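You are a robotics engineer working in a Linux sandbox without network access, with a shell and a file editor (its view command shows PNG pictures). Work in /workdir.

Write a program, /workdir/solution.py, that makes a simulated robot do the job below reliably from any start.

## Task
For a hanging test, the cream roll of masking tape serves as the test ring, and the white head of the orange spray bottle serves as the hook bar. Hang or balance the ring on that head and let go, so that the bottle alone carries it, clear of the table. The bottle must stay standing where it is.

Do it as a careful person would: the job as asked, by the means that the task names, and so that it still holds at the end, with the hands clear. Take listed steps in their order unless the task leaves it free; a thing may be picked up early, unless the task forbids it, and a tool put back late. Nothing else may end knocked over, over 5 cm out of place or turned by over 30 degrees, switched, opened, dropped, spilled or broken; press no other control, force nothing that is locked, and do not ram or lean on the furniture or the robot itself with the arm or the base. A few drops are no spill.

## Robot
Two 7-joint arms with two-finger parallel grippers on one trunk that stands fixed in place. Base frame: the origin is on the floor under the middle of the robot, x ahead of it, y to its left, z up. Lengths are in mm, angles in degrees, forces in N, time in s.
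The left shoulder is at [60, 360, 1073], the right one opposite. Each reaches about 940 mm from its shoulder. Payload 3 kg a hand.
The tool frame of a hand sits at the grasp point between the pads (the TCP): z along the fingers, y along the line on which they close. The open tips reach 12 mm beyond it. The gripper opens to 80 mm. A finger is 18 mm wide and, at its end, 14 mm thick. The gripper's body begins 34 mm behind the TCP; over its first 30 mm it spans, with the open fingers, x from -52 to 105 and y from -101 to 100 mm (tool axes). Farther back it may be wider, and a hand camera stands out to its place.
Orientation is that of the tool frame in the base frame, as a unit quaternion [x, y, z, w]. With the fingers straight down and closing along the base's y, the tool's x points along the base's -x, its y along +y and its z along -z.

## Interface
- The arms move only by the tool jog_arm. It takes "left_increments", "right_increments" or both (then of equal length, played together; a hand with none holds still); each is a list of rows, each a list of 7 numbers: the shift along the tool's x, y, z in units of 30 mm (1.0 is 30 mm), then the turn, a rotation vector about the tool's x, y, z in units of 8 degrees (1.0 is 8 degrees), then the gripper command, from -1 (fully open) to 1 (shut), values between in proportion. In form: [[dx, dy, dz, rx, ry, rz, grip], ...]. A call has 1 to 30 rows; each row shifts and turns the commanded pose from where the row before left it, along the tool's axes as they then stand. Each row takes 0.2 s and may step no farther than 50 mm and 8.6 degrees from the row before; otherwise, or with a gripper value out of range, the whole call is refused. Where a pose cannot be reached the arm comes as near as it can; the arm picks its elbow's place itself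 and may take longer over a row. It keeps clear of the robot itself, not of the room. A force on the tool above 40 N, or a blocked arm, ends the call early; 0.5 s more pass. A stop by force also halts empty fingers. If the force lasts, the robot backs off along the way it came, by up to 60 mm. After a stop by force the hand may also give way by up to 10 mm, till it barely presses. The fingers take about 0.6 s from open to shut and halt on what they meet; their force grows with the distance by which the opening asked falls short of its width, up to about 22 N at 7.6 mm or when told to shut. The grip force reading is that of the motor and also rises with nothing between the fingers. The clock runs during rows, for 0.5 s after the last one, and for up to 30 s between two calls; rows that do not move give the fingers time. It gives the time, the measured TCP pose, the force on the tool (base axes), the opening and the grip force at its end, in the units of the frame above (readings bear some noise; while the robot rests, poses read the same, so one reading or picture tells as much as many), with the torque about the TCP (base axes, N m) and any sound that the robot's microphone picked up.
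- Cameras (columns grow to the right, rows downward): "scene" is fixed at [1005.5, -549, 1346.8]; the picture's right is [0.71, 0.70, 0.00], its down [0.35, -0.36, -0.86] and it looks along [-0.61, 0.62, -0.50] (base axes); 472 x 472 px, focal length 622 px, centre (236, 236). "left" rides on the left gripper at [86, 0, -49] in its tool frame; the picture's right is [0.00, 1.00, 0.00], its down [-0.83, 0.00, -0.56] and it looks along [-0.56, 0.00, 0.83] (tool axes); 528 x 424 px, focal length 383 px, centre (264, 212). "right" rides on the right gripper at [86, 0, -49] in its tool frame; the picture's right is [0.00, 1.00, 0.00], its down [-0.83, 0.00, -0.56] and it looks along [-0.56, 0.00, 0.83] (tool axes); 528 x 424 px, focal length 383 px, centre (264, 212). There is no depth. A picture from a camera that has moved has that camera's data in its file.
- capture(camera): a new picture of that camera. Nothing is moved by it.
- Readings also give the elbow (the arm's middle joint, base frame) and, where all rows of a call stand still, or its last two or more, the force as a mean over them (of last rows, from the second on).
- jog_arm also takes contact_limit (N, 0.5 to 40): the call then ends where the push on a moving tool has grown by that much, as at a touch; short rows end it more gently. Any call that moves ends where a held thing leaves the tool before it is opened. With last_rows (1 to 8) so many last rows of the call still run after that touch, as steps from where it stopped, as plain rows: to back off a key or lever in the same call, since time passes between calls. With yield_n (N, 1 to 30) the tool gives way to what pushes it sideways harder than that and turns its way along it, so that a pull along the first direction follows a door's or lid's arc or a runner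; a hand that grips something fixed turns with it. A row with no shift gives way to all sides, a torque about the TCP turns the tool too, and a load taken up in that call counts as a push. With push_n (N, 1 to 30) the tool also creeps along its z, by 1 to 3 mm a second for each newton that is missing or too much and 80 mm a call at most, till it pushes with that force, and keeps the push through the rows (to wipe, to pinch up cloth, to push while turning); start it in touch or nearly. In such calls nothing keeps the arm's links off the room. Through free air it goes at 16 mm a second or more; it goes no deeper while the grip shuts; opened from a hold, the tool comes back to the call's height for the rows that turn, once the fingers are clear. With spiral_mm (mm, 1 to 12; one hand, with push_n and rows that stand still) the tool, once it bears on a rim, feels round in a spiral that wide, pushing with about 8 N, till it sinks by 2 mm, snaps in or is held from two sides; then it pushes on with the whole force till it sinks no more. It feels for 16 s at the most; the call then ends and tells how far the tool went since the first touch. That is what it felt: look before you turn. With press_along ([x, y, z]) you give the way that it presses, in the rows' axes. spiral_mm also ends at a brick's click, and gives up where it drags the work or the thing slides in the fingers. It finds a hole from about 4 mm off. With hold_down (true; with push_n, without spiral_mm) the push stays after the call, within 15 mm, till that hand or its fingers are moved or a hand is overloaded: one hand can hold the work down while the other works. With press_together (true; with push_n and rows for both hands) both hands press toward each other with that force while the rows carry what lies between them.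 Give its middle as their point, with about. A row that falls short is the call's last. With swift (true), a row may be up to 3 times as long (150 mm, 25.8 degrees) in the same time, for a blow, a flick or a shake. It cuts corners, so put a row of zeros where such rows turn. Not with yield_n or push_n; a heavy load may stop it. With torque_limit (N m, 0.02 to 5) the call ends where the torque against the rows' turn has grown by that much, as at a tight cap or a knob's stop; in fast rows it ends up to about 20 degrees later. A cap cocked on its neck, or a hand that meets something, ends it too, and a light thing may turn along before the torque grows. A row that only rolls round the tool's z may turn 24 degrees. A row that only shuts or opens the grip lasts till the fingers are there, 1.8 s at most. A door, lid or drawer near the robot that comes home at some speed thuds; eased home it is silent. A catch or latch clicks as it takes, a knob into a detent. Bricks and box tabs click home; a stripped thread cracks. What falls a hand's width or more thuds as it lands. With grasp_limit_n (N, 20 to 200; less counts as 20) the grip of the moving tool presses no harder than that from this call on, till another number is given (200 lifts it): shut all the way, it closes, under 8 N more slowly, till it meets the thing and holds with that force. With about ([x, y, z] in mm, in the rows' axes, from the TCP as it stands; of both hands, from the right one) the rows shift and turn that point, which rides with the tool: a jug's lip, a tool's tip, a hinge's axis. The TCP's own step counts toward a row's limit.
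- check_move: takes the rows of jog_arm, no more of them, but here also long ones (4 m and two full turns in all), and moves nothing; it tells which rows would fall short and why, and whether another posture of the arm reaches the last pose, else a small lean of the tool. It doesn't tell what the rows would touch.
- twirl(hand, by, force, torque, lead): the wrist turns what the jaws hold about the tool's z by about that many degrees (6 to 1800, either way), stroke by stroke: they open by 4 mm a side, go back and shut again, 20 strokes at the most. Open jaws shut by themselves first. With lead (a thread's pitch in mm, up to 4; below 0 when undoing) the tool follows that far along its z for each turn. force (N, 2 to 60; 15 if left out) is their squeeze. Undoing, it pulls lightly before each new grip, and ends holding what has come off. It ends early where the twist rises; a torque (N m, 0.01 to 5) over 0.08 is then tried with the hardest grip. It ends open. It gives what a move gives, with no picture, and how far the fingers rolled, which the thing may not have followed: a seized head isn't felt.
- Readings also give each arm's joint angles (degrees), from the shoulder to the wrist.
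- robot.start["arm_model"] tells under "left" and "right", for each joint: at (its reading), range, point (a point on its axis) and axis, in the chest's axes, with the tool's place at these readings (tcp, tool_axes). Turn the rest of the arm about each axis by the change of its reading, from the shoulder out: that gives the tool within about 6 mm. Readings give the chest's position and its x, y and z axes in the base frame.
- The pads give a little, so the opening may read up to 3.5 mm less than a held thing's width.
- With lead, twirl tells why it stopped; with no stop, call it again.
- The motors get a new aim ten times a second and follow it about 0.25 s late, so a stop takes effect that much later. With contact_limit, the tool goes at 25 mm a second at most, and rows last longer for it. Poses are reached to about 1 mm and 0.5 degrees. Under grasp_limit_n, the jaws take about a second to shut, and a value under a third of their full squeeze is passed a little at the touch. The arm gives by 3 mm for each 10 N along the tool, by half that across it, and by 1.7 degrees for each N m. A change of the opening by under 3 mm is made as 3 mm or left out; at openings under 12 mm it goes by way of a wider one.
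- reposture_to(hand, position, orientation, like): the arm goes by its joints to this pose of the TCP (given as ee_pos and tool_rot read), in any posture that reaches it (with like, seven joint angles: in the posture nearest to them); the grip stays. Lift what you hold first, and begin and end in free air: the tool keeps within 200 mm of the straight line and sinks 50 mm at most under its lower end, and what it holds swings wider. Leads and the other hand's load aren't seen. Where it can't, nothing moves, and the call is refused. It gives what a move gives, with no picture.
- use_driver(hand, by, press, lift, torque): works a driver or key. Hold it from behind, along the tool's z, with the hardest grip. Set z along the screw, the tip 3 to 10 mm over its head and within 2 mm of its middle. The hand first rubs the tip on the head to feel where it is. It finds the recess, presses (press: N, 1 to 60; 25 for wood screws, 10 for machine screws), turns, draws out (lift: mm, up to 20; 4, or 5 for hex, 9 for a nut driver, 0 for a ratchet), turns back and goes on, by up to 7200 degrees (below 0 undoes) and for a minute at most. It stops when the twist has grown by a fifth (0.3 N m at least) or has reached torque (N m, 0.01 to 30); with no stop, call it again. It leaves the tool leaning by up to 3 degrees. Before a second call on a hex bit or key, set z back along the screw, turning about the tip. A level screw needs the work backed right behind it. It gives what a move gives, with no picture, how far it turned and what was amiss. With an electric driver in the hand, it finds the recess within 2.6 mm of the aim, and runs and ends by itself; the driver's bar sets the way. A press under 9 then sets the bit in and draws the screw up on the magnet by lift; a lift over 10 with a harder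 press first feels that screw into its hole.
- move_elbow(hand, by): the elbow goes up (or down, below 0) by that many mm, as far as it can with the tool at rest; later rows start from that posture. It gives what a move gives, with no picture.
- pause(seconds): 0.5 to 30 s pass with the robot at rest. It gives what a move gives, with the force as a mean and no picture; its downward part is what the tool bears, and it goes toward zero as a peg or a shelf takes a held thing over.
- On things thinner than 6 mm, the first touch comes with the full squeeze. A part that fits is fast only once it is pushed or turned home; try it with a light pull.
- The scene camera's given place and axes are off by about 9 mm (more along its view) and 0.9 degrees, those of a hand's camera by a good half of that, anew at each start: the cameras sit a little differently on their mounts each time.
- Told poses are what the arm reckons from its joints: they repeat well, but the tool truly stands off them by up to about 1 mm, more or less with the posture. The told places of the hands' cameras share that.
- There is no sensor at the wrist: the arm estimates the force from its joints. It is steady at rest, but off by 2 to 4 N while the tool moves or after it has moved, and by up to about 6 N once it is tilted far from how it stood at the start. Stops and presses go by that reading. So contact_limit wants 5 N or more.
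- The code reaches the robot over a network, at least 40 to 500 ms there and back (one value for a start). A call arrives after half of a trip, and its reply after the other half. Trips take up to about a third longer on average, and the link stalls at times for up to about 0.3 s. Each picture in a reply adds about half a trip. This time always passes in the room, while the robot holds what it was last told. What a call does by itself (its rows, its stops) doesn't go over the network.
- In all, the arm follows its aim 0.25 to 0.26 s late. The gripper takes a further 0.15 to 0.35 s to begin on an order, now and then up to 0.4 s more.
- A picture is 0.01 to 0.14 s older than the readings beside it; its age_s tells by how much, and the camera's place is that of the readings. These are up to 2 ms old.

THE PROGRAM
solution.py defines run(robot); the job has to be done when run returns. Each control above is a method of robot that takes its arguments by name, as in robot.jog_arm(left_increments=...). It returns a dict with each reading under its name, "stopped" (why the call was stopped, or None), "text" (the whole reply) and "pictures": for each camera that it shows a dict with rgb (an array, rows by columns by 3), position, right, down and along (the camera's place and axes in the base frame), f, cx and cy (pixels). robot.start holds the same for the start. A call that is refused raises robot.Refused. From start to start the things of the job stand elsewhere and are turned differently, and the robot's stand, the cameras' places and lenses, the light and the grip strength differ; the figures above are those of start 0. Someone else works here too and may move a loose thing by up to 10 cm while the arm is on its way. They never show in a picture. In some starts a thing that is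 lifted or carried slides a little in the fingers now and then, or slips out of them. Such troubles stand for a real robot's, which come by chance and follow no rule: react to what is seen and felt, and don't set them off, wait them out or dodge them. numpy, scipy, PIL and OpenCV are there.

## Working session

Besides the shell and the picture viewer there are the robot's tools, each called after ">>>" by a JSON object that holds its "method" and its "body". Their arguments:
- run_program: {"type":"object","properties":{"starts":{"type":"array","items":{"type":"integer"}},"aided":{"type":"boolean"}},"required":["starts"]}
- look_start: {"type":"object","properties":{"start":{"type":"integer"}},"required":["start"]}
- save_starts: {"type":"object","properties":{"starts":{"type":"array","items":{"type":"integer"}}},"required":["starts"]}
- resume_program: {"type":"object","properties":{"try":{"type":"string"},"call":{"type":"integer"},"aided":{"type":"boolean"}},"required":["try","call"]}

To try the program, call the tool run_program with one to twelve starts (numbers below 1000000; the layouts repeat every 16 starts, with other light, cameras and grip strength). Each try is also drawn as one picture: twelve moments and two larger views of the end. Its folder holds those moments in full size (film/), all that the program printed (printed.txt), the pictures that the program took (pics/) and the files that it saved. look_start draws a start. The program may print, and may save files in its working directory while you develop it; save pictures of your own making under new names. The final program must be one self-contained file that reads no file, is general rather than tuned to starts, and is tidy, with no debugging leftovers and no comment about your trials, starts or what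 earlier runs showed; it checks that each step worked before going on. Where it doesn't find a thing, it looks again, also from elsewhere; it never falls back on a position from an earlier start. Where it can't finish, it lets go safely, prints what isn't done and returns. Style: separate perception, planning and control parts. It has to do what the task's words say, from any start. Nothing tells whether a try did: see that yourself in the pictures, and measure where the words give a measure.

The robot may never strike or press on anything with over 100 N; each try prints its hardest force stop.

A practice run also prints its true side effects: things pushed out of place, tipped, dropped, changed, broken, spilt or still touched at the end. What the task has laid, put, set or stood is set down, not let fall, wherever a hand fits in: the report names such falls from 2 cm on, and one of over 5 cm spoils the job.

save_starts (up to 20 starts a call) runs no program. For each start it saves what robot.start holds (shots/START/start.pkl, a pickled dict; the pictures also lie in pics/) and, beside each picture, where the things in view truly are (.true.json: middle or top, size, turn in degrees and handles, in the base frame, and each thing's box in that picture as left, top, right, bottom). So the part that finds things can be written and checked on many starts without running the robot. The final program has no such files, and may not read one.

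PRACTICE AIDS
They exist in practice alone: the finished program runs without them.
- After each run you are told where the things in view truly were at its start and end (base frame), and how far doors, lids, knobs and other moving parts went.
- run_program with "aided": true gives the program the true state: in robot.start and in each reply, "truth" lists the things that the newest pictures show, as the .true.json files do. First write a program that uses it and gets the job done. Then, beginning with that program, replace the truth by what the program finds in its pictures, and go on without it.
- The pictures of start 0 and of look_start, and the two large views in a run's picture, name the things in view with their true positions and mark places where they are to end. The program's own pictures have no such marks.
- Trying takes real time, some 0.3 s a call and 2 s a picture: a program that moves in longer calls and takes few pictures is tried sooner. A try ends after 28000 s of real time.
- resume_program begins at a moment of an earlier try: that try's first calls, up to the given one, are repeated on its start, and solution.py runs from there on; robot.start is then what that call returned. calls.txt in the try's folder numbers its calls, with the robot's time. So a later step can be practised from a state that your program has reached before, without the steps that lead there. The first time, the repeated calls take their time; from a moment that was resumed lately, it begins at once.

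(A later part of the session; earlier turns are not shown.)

View /workdir/dev/a.png

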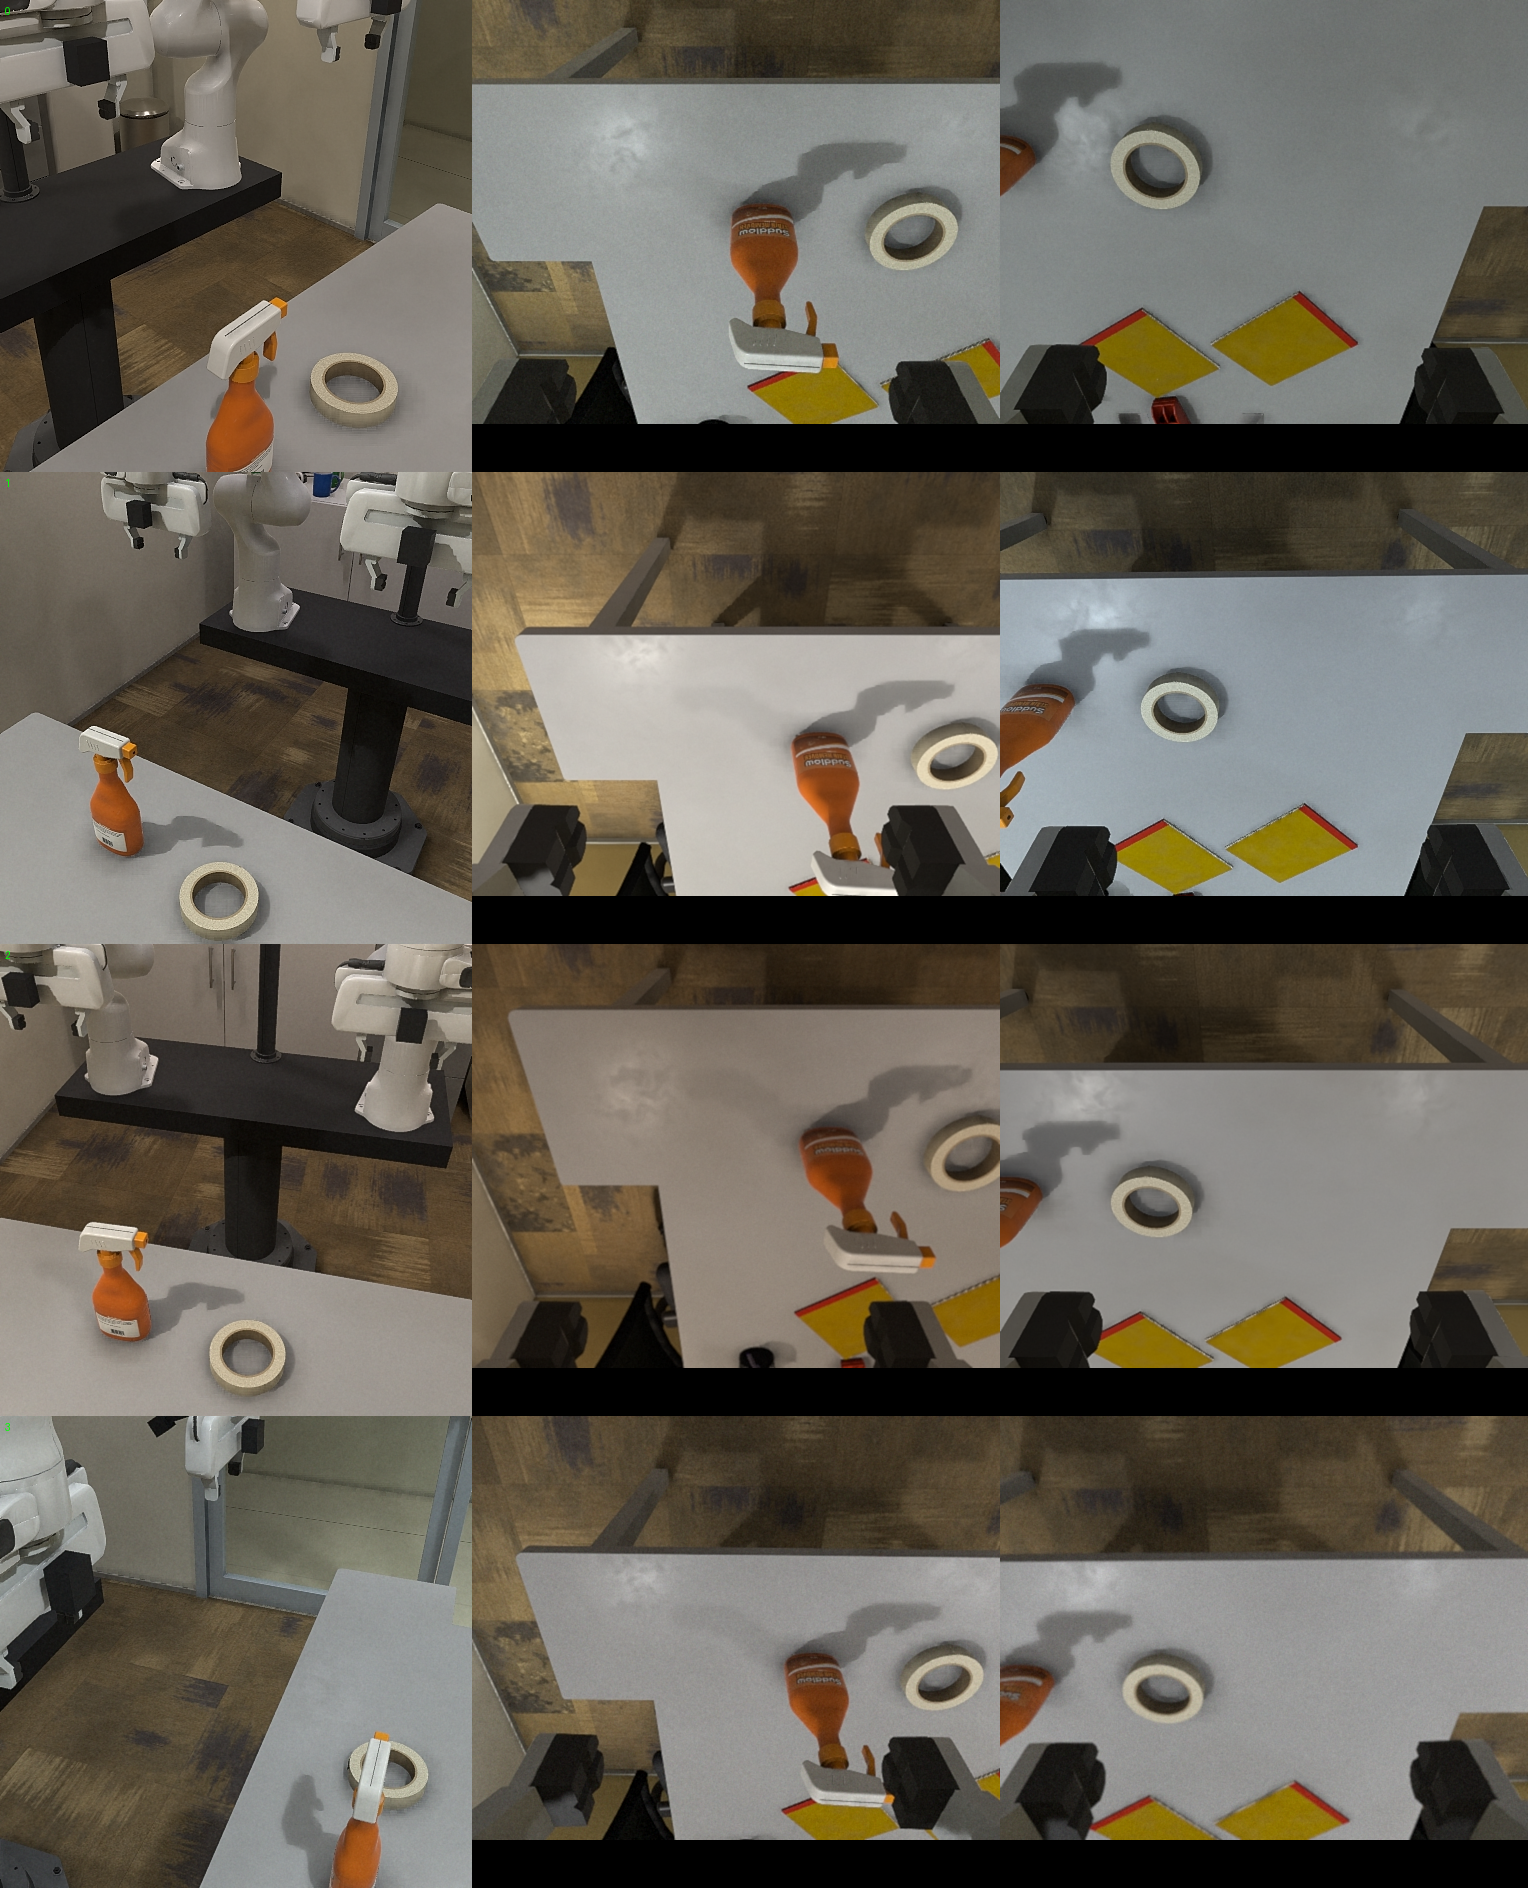

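View /workdir/dev/b.png

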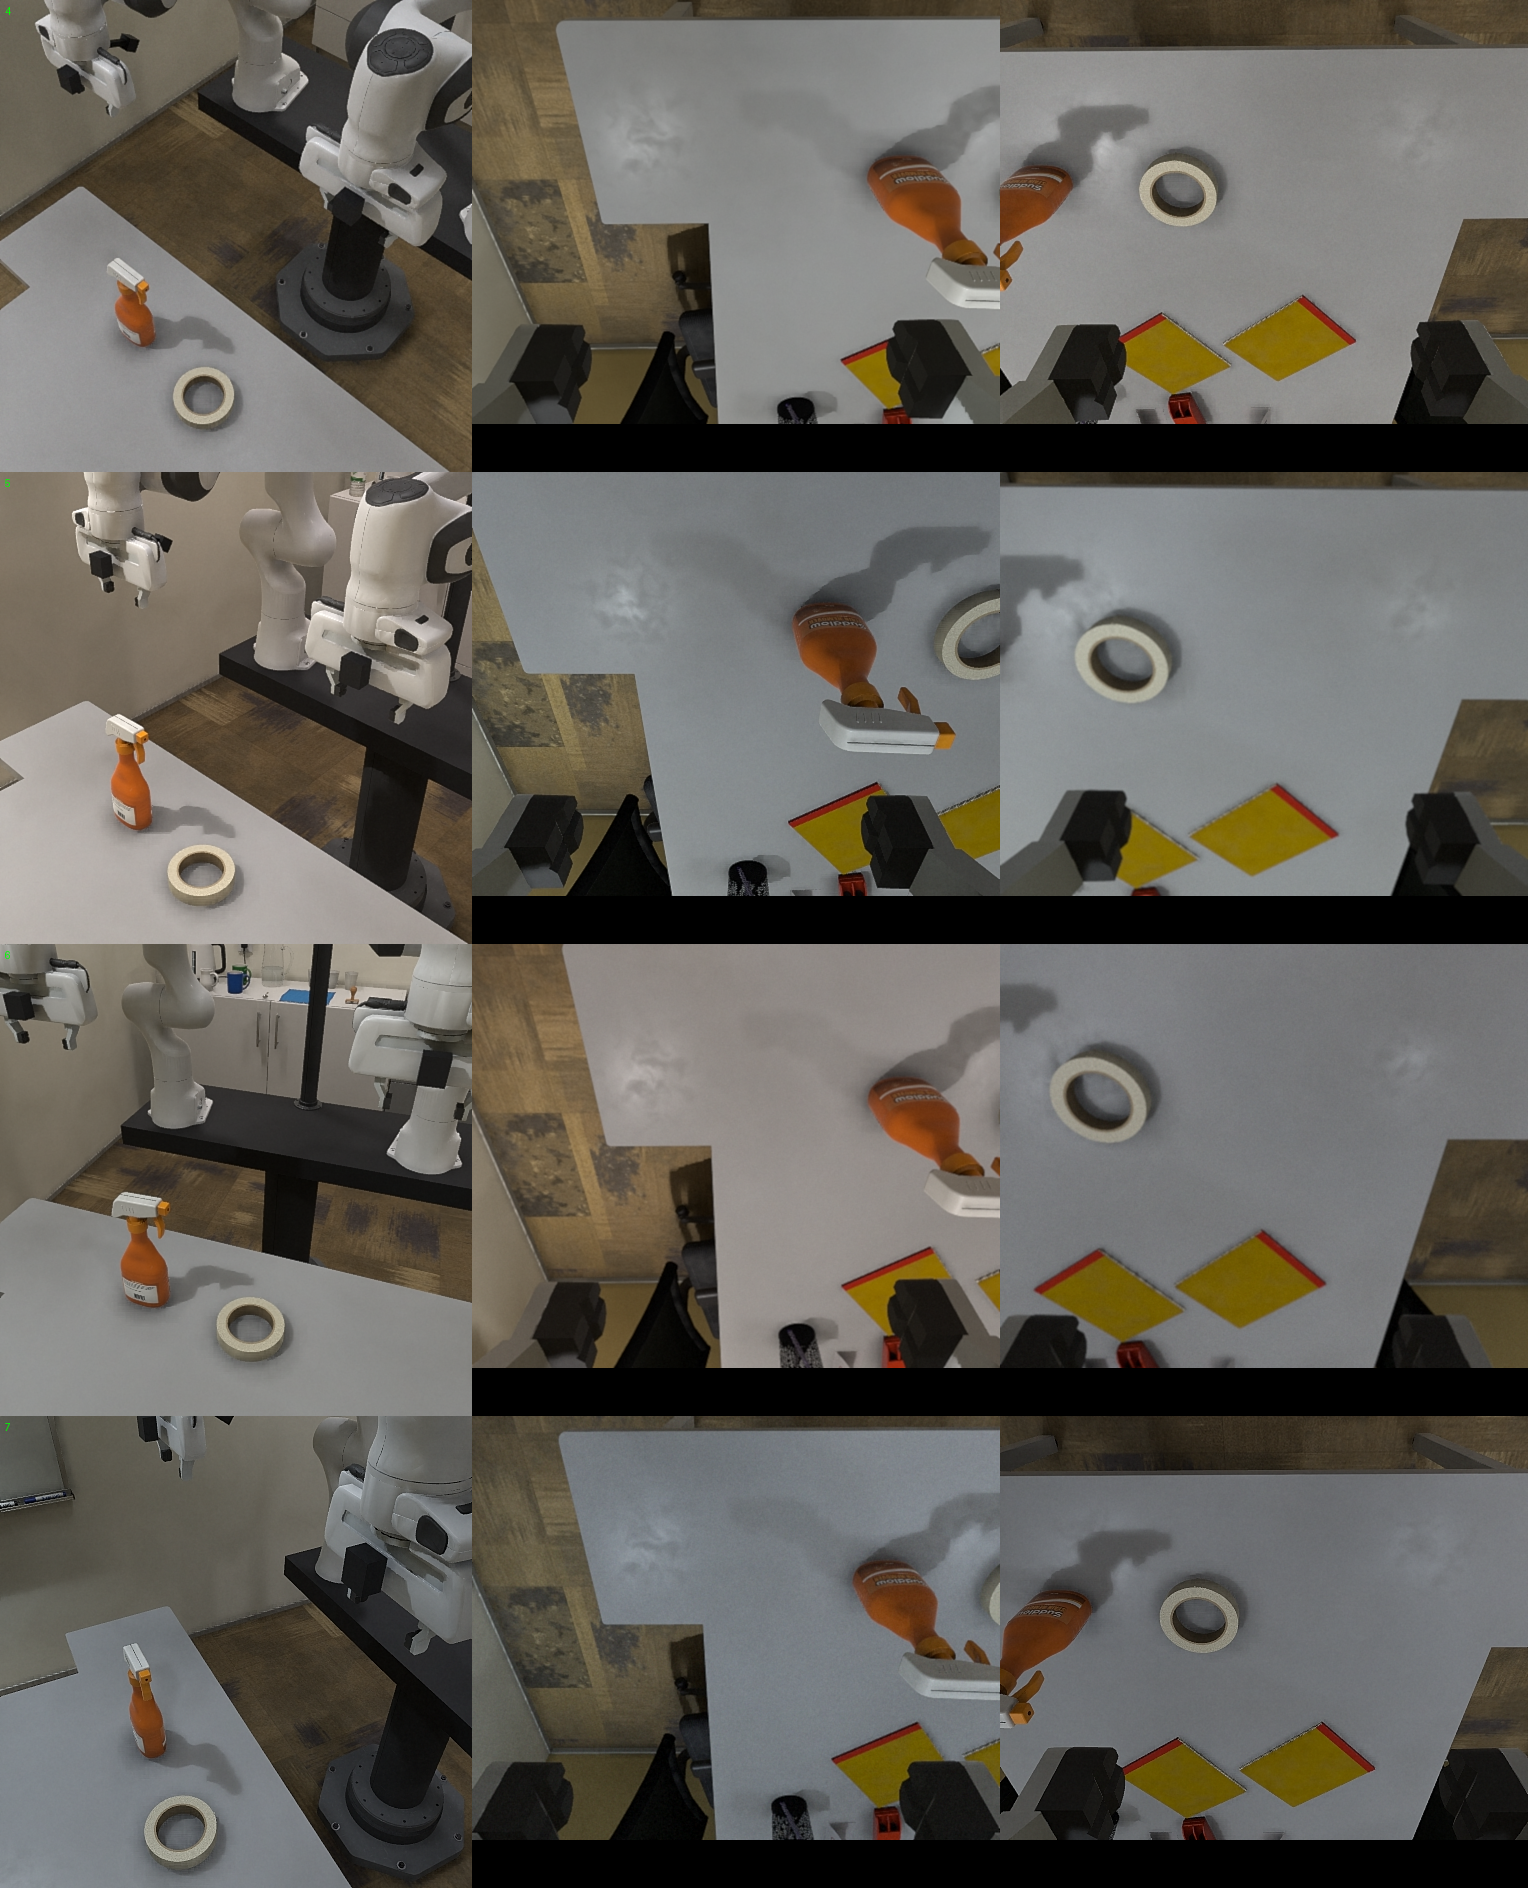

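View /workdir/dev/c.png

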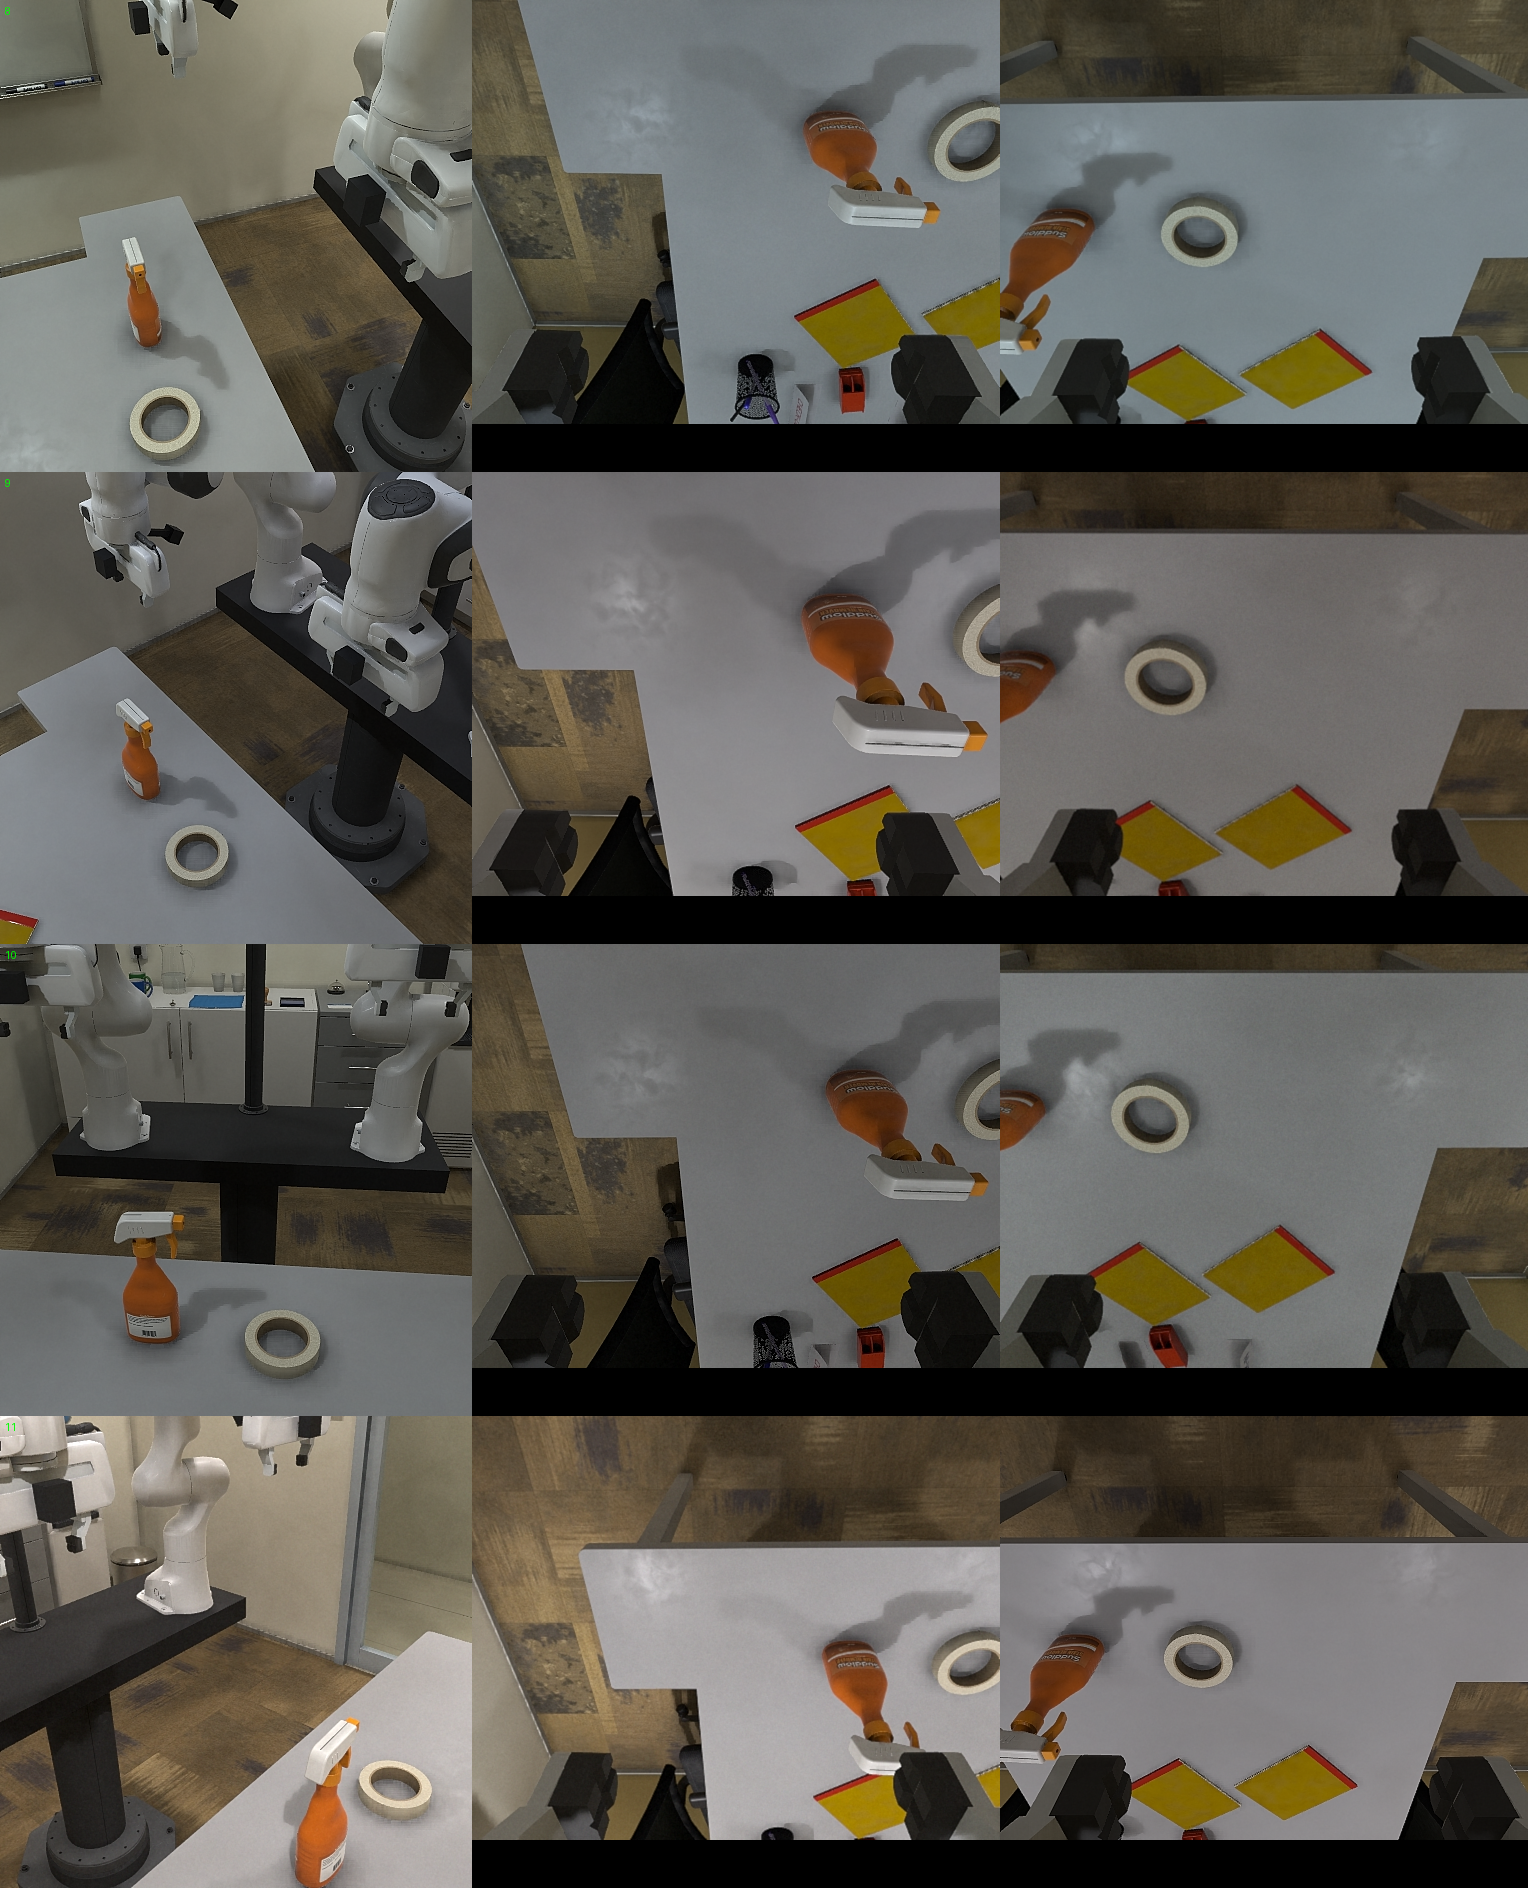

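View /workdir/dev/d.png

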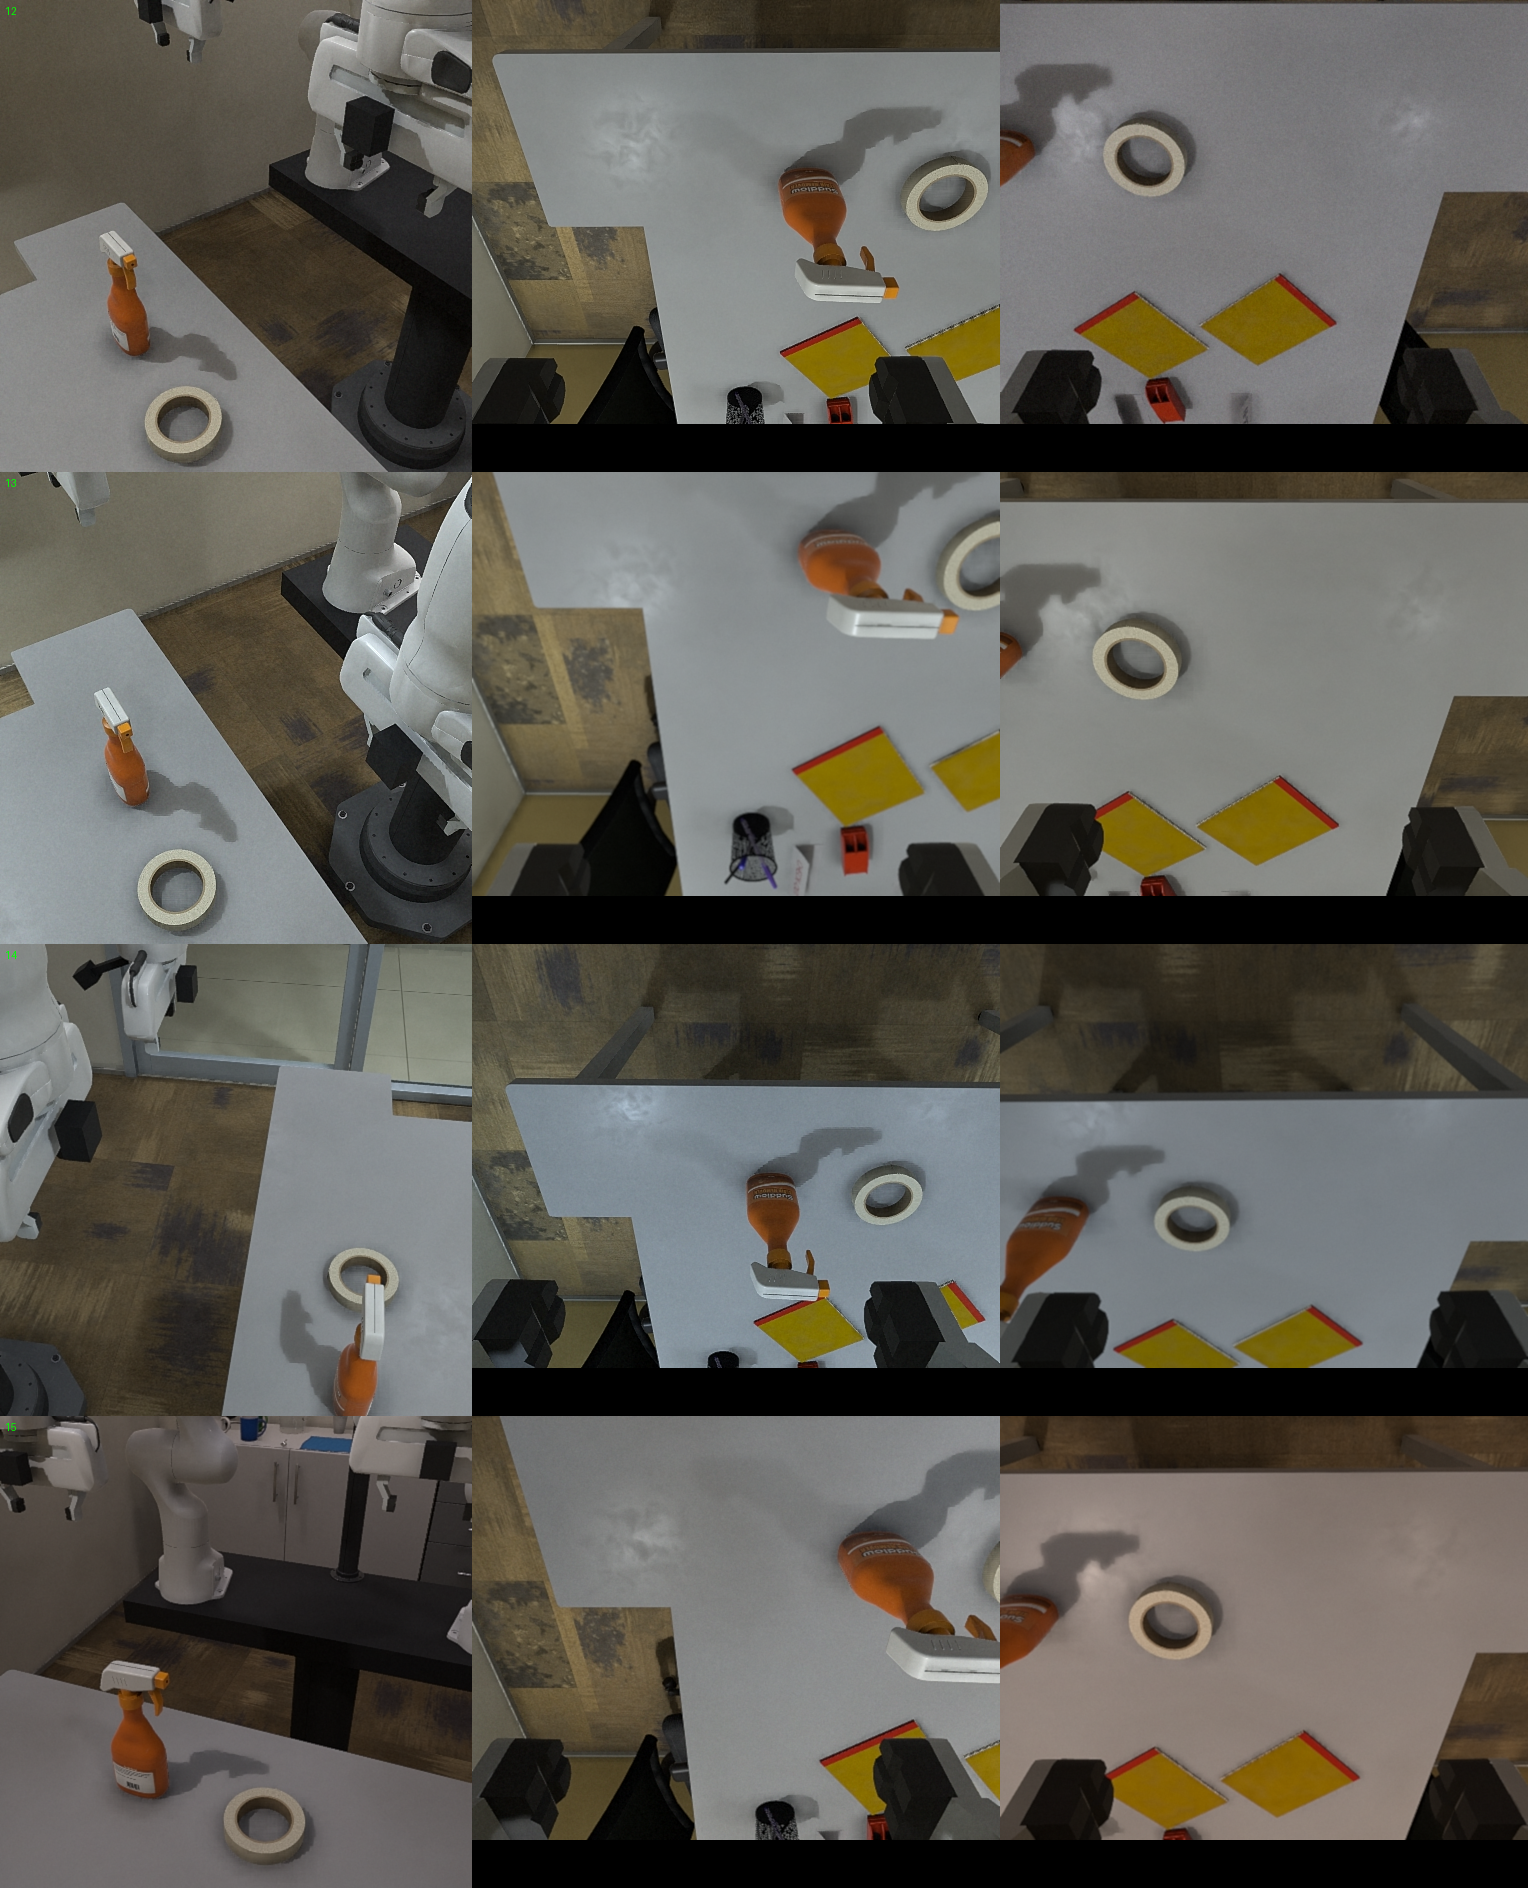

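```bash
cd /workdir; cat > dev/lib.py <<'E'
import numpy as np, pickle, time
from scipy.spatial.transform import Rotation as Rot
def unit(v):
    v=np.asarray(v,float); return v/np.linalg.norm(v)
CAM_P=np.array([86,0,-49.]); CAM_R=np.array([[0,-0.827,-0.562],[1,0,0],[0,-0.562,0.827]])
class Arm:
    def __init__(s,robot,hand):
        s.r=robot; s.h=hand; s.last=robot.start; s.grip=-1
    def pose(s):
        return np.array(s.last[s.h+'_ee_pos'],float), Rot.from_quat(s.last[s.h+'_tool_rot']).as_matrix()
    def rows(s,p1,R1,step=30,turn=7):
        p0,R0=s.pose()
        rv=Rot.from_matrix(R0.T@R1).as_rotvec()
        n=int(max(1,np.ceil(np.linalg.norm(p1-p0)/step),np.ceil(np.degrees(np.linalg.norm(rv))/turn)))
        out=[]
        for i in range(n):
            R=R0@Rot.from_rotvec(rv*i/n).as_matrix()
            out.append([*(R.T@(p1-p0)/n/30),*(np.degrees(rv)/n/8),s.grip])
        return [[float(x) for x in r] for r in out]
    def move(s,p1,R1,step=30,turn=7,**kw):
        p1=np.asarray(p1,float)
        rows=s.rows(p1,R1,step,turn)
        for i in range(0,len(rows),30):
            s.last=s.r.jog_arm(**{s.h+'_increments':rows[i:i+30]},**kw)
            if s.last['stopped']: print('STOP',s.last['stopped']); break
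        p,R=s.pose()
        print(s.h,'t',s.last['time'],'at',p,'err',np.round(p-p1,1),round(np.degrees(Rot.from_matrix(R.T@R1).magnitude()),2),'F',s.last[s.h+'_wrist_force'],'gap',s.last[s.h+'_finger_gap'],'q',s.last[s.h+'_joint angles'],list(s.last.get('pictures',{})))
        return s.last
    def hold(s,n=1,**kw):
        s.last=s.r.jog_arm(**{s.h+'_increments':[[0,0,0,0,0,0,s.grip]]*n},**kw); return s.last
def cam_pose(target,direction,dist,down):
    a=unit(direction); d=np.asarray(down,float); d=unit(d-a*(d@a)); r=np.cross(d,a)
    R=np.c_[r,d,a]@CAM_R.T
    R=Rot.from_matrix(R).as_matrix()
    return np.asarray(target)-a*dist-R@CAM_P,R
E
cat > dev/explore1.py <<'E'
def run(robot):
    print([k for k in robot.start]); print(dir(robot))
    T={t['name']:t for t in robot.start['truth']}
    b=np.array(T['small spray bottle']['centre']); head=np.array([b[0],b[1],945.])
    R=Arm(robot,'right'); L=Arm(robot,'left')
    pics=[]
    def shot(a,name):
        r=robot.capture(camera=a.h); pics.append((name,r['pictures'][a.h]))
    p,M=cam_pose(head,[1,0,-1],220,[0,0,1]); r=R.move(p,M); print(r['text']); shot(R,'obl')
    p,M=cam_pose(head-[0,0,15],[1,0,0],190,[0,0,1]); R.move(p,M); shot(R,'side')
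    p,M=cam_pose(head+[0,0,10],[1,0,0],135,[0,0,1]); R.move(p,M); shot(R,'side2')
    p,M=cam_pose(head-[0,0,25],[1,0,-0.2],300,[0,0,1]); R.move(p,M); shot(R,'side3')
    p,M=cam_pose(head,[1,0,-1],250,[0,0,1]); R.move(p,M)
    p,M=cam_pose(head+[0,0,30],[0,0,-1],160,[1,0,0]); R.move(p,M); shot(R,'top')
    R.move(np.array([450,-350,1150.]),np.diag([-1.,1,-1]))
    t=np.array(T['masking tape']['centre'])
    p,M=cam_pose(t,[0,0,-1],230,[1,0,0]); L.move(p+[0,0,150],M); L.move(p,M); shot(L,'ring')
    p,M=cam_pose(head,[0,-1,-1],250,[0,0,1]); L.move(p,M); shot(L,'frontobl')
    p,M=cam_pose(head,[0,-1,0],200,[0,0,1]); L.move(p,M); shot(L,'front')
    pickle.dump(pics,open('pics.pkl','wb'))
E
cat dev/lib.py dev/explore1.py > solution.py
```

```text
(no output)
```

>>> {"method": "run_program", "body": {"starts": [0], "aided": true}}

```text
start 0: the program ran to its end; ended at 27 s after 19 calls; force stops 0; side effects: none; picture: runs/002_start0/film.png
truly, at the start (base frame, mm): masking tape middle [700.0, 0.0, 762.0], turned -90.0 degrees; small spray bottle middle [685.0, -192.0, 862.0], turned -90.0 degrees; small spray bottle trigger middle [685.0, -161.0, 930.0], turned to -0.0 degrees (shut 0.0, open 20.0)
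truly, at the end (base frame, mm): masking tape middle [700.0, 0.0, 762.0], turned -90.0 degrees; small spray bottle middle [685.0, -192.0, 862.0], turned -90.0 degrees; small spray bottle trigger middle [685.0, -161.0, 930.0], turned to -0.0 degrees (shut 0.0, open 20.0)
truly, parts that move: small spray bottle trigger turns from 0 (shut) to 20 (open) degrees: -0 at the start, -0 to -0 on the way, -0 at the end
uce__', '__reduce_ex__', '__repr__', '__setattr__', '__sizeof__', '__static_attributes__', '__str__', '__subclasshook__', '__weakref__', '_answer', '_n', 'start']
right t 1.8 at [ 623.4 -192.6 1068.6] err [ 0.3 -0.6  0.1] 0.36 F [0.8, -0.2, 1.8] gap 79.9 q [9.6, 2.1, 7.7, 119.3, -4.3, 48.5, 19.9] []
time: 1.8
left_ee_pos: [552.9, 138.5, 1158.7]
left_tool_rot: [0.0, 1.0, 0.0, 0.0]
left_wrist_force: [-0.7, 0.5, 0.4]
left_wrist_torque: [0.01, -0.13, -0.04]
left_finger_gap: 79.9
left_grasp_force: 0.0
left_joint angles: [19.2, -3.9, 4.8, 110.2, 0.3, 73.7, 23.9]
left_elbow: [114.9, 334.1, 1393.9]
right_ee_pos: [623.4, -192.6, 1068.6]
right_tool_rot: [0.001, 0.996, 0.002, 0.092]
right_wrist_force: [0.8, -0.2, 1.8]
right_wrist_torque: [0.02, 0.14, 0.03]
right_finger_gap: 79.9
right_grasp_force: 0.1
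right_joint angles: [9.6, 2.1, 7.7, 119.3, -4.3, 48.5, 19.9]
right_elbow: [149.9, -334.0, 1386.1]
right joints allow a turn about the tool's z of: [90.0, -220.0]
chest position: [-0.4, -0.1, 1072.9]
chest axes: [[1.0, 0.0, 0.0003], [0.0, 1.0, 0.0], [-0.0003, 0.0, 1.0]]
right t 6.3 at [ 583.4 -191.9  973.3] err [-0.5  0.1 -0.3] 0.41 F [1.2, 2.6, 0.1] gap 79.9 q [92.3, 30.4, -69.8, 152.0, 5.2, -32.1, 32.5] []
right t 7.8 at [ 639.7 -192.3  999.1] err [ 0.8 -0.3  0.5] 0.29 F [1.0, 1.2, 0.1] gap 79.9 q [83.2, 28.4, -66.5, 142.5, 0.2, -25.7, 31.7] []
right t 9.9 at [ 486.  -192.4 1002. ] err [-0.5 -0.4 -2.1] 0.5 F [1.4, 0.1, -0.1] gap 79.9 q [149.6, 25.1, -118.0, 165.7, 13.8, -11.8, 22.6] []
right t 12.0 at [ 602.2 -191.7 1090.3] err [0.3 0.3 0.5] 0.41 F [0.4, -0.1, 2.0] gap 79.9 q [135.7, 5.4, -118.7, 121.5, 1.6, 50.8, 16.6] []
right t 14.1 at [ 703.7 -191.8 1054.6] err [-24.9   0.2   8.5] 9.24 F [0.6, 0.4, -0.5] gap 79.9 q [163.1, -62.5, -108.1, 50.1, -44.2, 116.3, 33.8] []
right t 17.3 at [ 450.6 -349.8 1152.3] err [0.6 0.2 2.3] 0.32 F [0.2, 0.8, 0.9] gap 79.9 q [79.8, -63.9, -51.7, 132.3, -45.2, 96.9, 44.0] []
left t 19.4 at [ 677.    48.8 1089.7] err [-66.6  48.8  36.6] 12.19 F [-0.8, 0.4, -0.3] gap 79.9 q [21.8, 57.7, 6.6, 23.9, 4.7, 118.3, 27.8] []
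left t 20.3 at [ 677.8   47.6 1079.7] err [-65.8  47.6 176.6] 11.36 F [-1.5, -0.5, -0.7] gap 79.9 q [21.3, 56.8, 7.6, 27.1, 4.2, 116.7, 27.9] []
left t 24.0 at [ 685.  -109.6 1089.5] err [ 0.  -0.7 -0.3] 0.47 F [-0.4, -0.4, 0.8] gap 79.9 q [24.0, 46.6, 21.5, 50.3, -7.5, 78.6, -50.7] []
left t 26.5 at [685.4 -80.8 987.5] err [ 0.4  0.1 -1.1] 0.26 F [0.4, -0.2, -1.3] gap 79.9 q [-10.7, 48.0, 51.3, 93.3, 31.0, 30.8, -93.0] []
```

```bash
cd /workdir; ls -R runs/002_start0 | head -60; cat runs/002_start0/calls.txt | cut -c1-200; head -c 1500 runs/002_start0/printed.txt; python3 - <<'E'
import pickle,numpy as np
from PIL import Image
P=pickle.load(open('runs/002_start0/pics.pkl','rb'))
im=Image.new('RGB',(528*3,424*3))
for i,(n,p) in enumerate(P):
    im.paste(Image.fromarray(p['rgb'][::-1,::-1]),(528*(i%3),424*(i//3)))
im.save('dev/a.png')
E
```

```text
runs/002_start0:
calls.txt
film
film.png
pics
pics.pkl
printed.txt
solution.py

runs/002_start0/film:
00_0s.png
01_0s.png
02_6s.png
03_6s.png
04_12s.png
05_12s.png
06_17s.png
07_17s.png
08_24s.png
09_24s.png
10_27s.png
11_27s.png

runs/002_start0/pics:
000_left.json
000_left.png
000_right.json
000_right.png
000_scene.json
000_scene.png
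002_right.json
002_right.png
005_right.json
005_right.png
007_right.json
007_right.png
009_right.json
009_right.png
013_right.json
013_right.png
018_left.json
018_left.png
021_left.json
021_left.png
023_left.json
023_left.png
1 1.8 s jog_arm
2 2.0 s capture
3 6.3 s jog_arm
4 6.5 s capture
5 7.8 s jog_arm
6 8.0 s capture
7 9.9 s jog_arm
8 10.1 s capture
9 12.0 s jog_arm
10 14.1 s jog_arm
11 14.3 s capture
12 17.3 s jog_arm
13 19.4 s jog_arm
14 20.3 s jog_arm
15 20.5 s capture
16 24.0 s jog_arm
17 24.2 s capture
18 26.5 s jog_arm
19 26.7 s capture
['stopped', 'text', 'time', 'left_ee_pos', 'left_tool_rot', 'left_wrist_force', 'left_wrist_torque', 'left_finger_gap', 'left_grasp_force', 'left_joint angles', 'left_elbow', 'right_ee_pos', 'right_tool_rot', 'right_wrist_force', 'right_wrist_torque', 'right_finger_gap', 'right_grasp_force', 'right_joint angles', 'right_elbow', 'chest position', 'chest axes', 'truth', 'pictures', 'arm_model']
['Refused', '__class__', '__delattr__', '__dict__', '__dir__', '__doc__', '__eq__', '__firstlineno__', '__format__', '__ge__', '__getattr__', '__getattribute__', '__getstate__', '__gt__', '__hash__', '__init__', '__init_subclass__', '__le__', '__lt__', '__module__', '__ne__', '__new__', '__reduce__', '__reduce_ex__', '__repr__', '__setattr__', '__sizeof__', '__static_attributes__', '__str__', '__subclasshook__', '__weakref__', '_answer', '_n', 'start']
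right t 1.8 at [ 623.4 -192.6 1068.6] err [ 0.3 -0.6  0.1] 0.36 F [0.8, -0.2, 1.8] gap 79.9 q [9.6, 2.1, 7.7, 119.3, -4.3, 48.5, 19.9] []
time: 1.8
left_ee_pos: [552.9, 138.5, 1158.7]
left_tool_rot: [0.0, 1.0, 0.0, 0.0]
left_wrist_force: [-0.7, 0.5, 0.4]
left_wrist_torque: [0.01, -0.13, -0.04]
left_finger_gap: 79.9
left_grasp_force: 0.0
left_joint angles: [19.2, -3.9, 4.8, 110.2, 0.3, 73.7, 23.9]
left_elbow: [114.9, 334.1, 1393.9]
right_ee_pos: [623.4, -192.6, 1068.6]
right_tool_rot: [0.001, 0.996, 0.002, 0.092]
right_wrist_force: [0.8, -0.2, 1.8]
right_wrist_torque: [0.02, 0.14, 0.03]
right_finger_gap: 79.9
right_grasp_force: 0.1
right_jo
```

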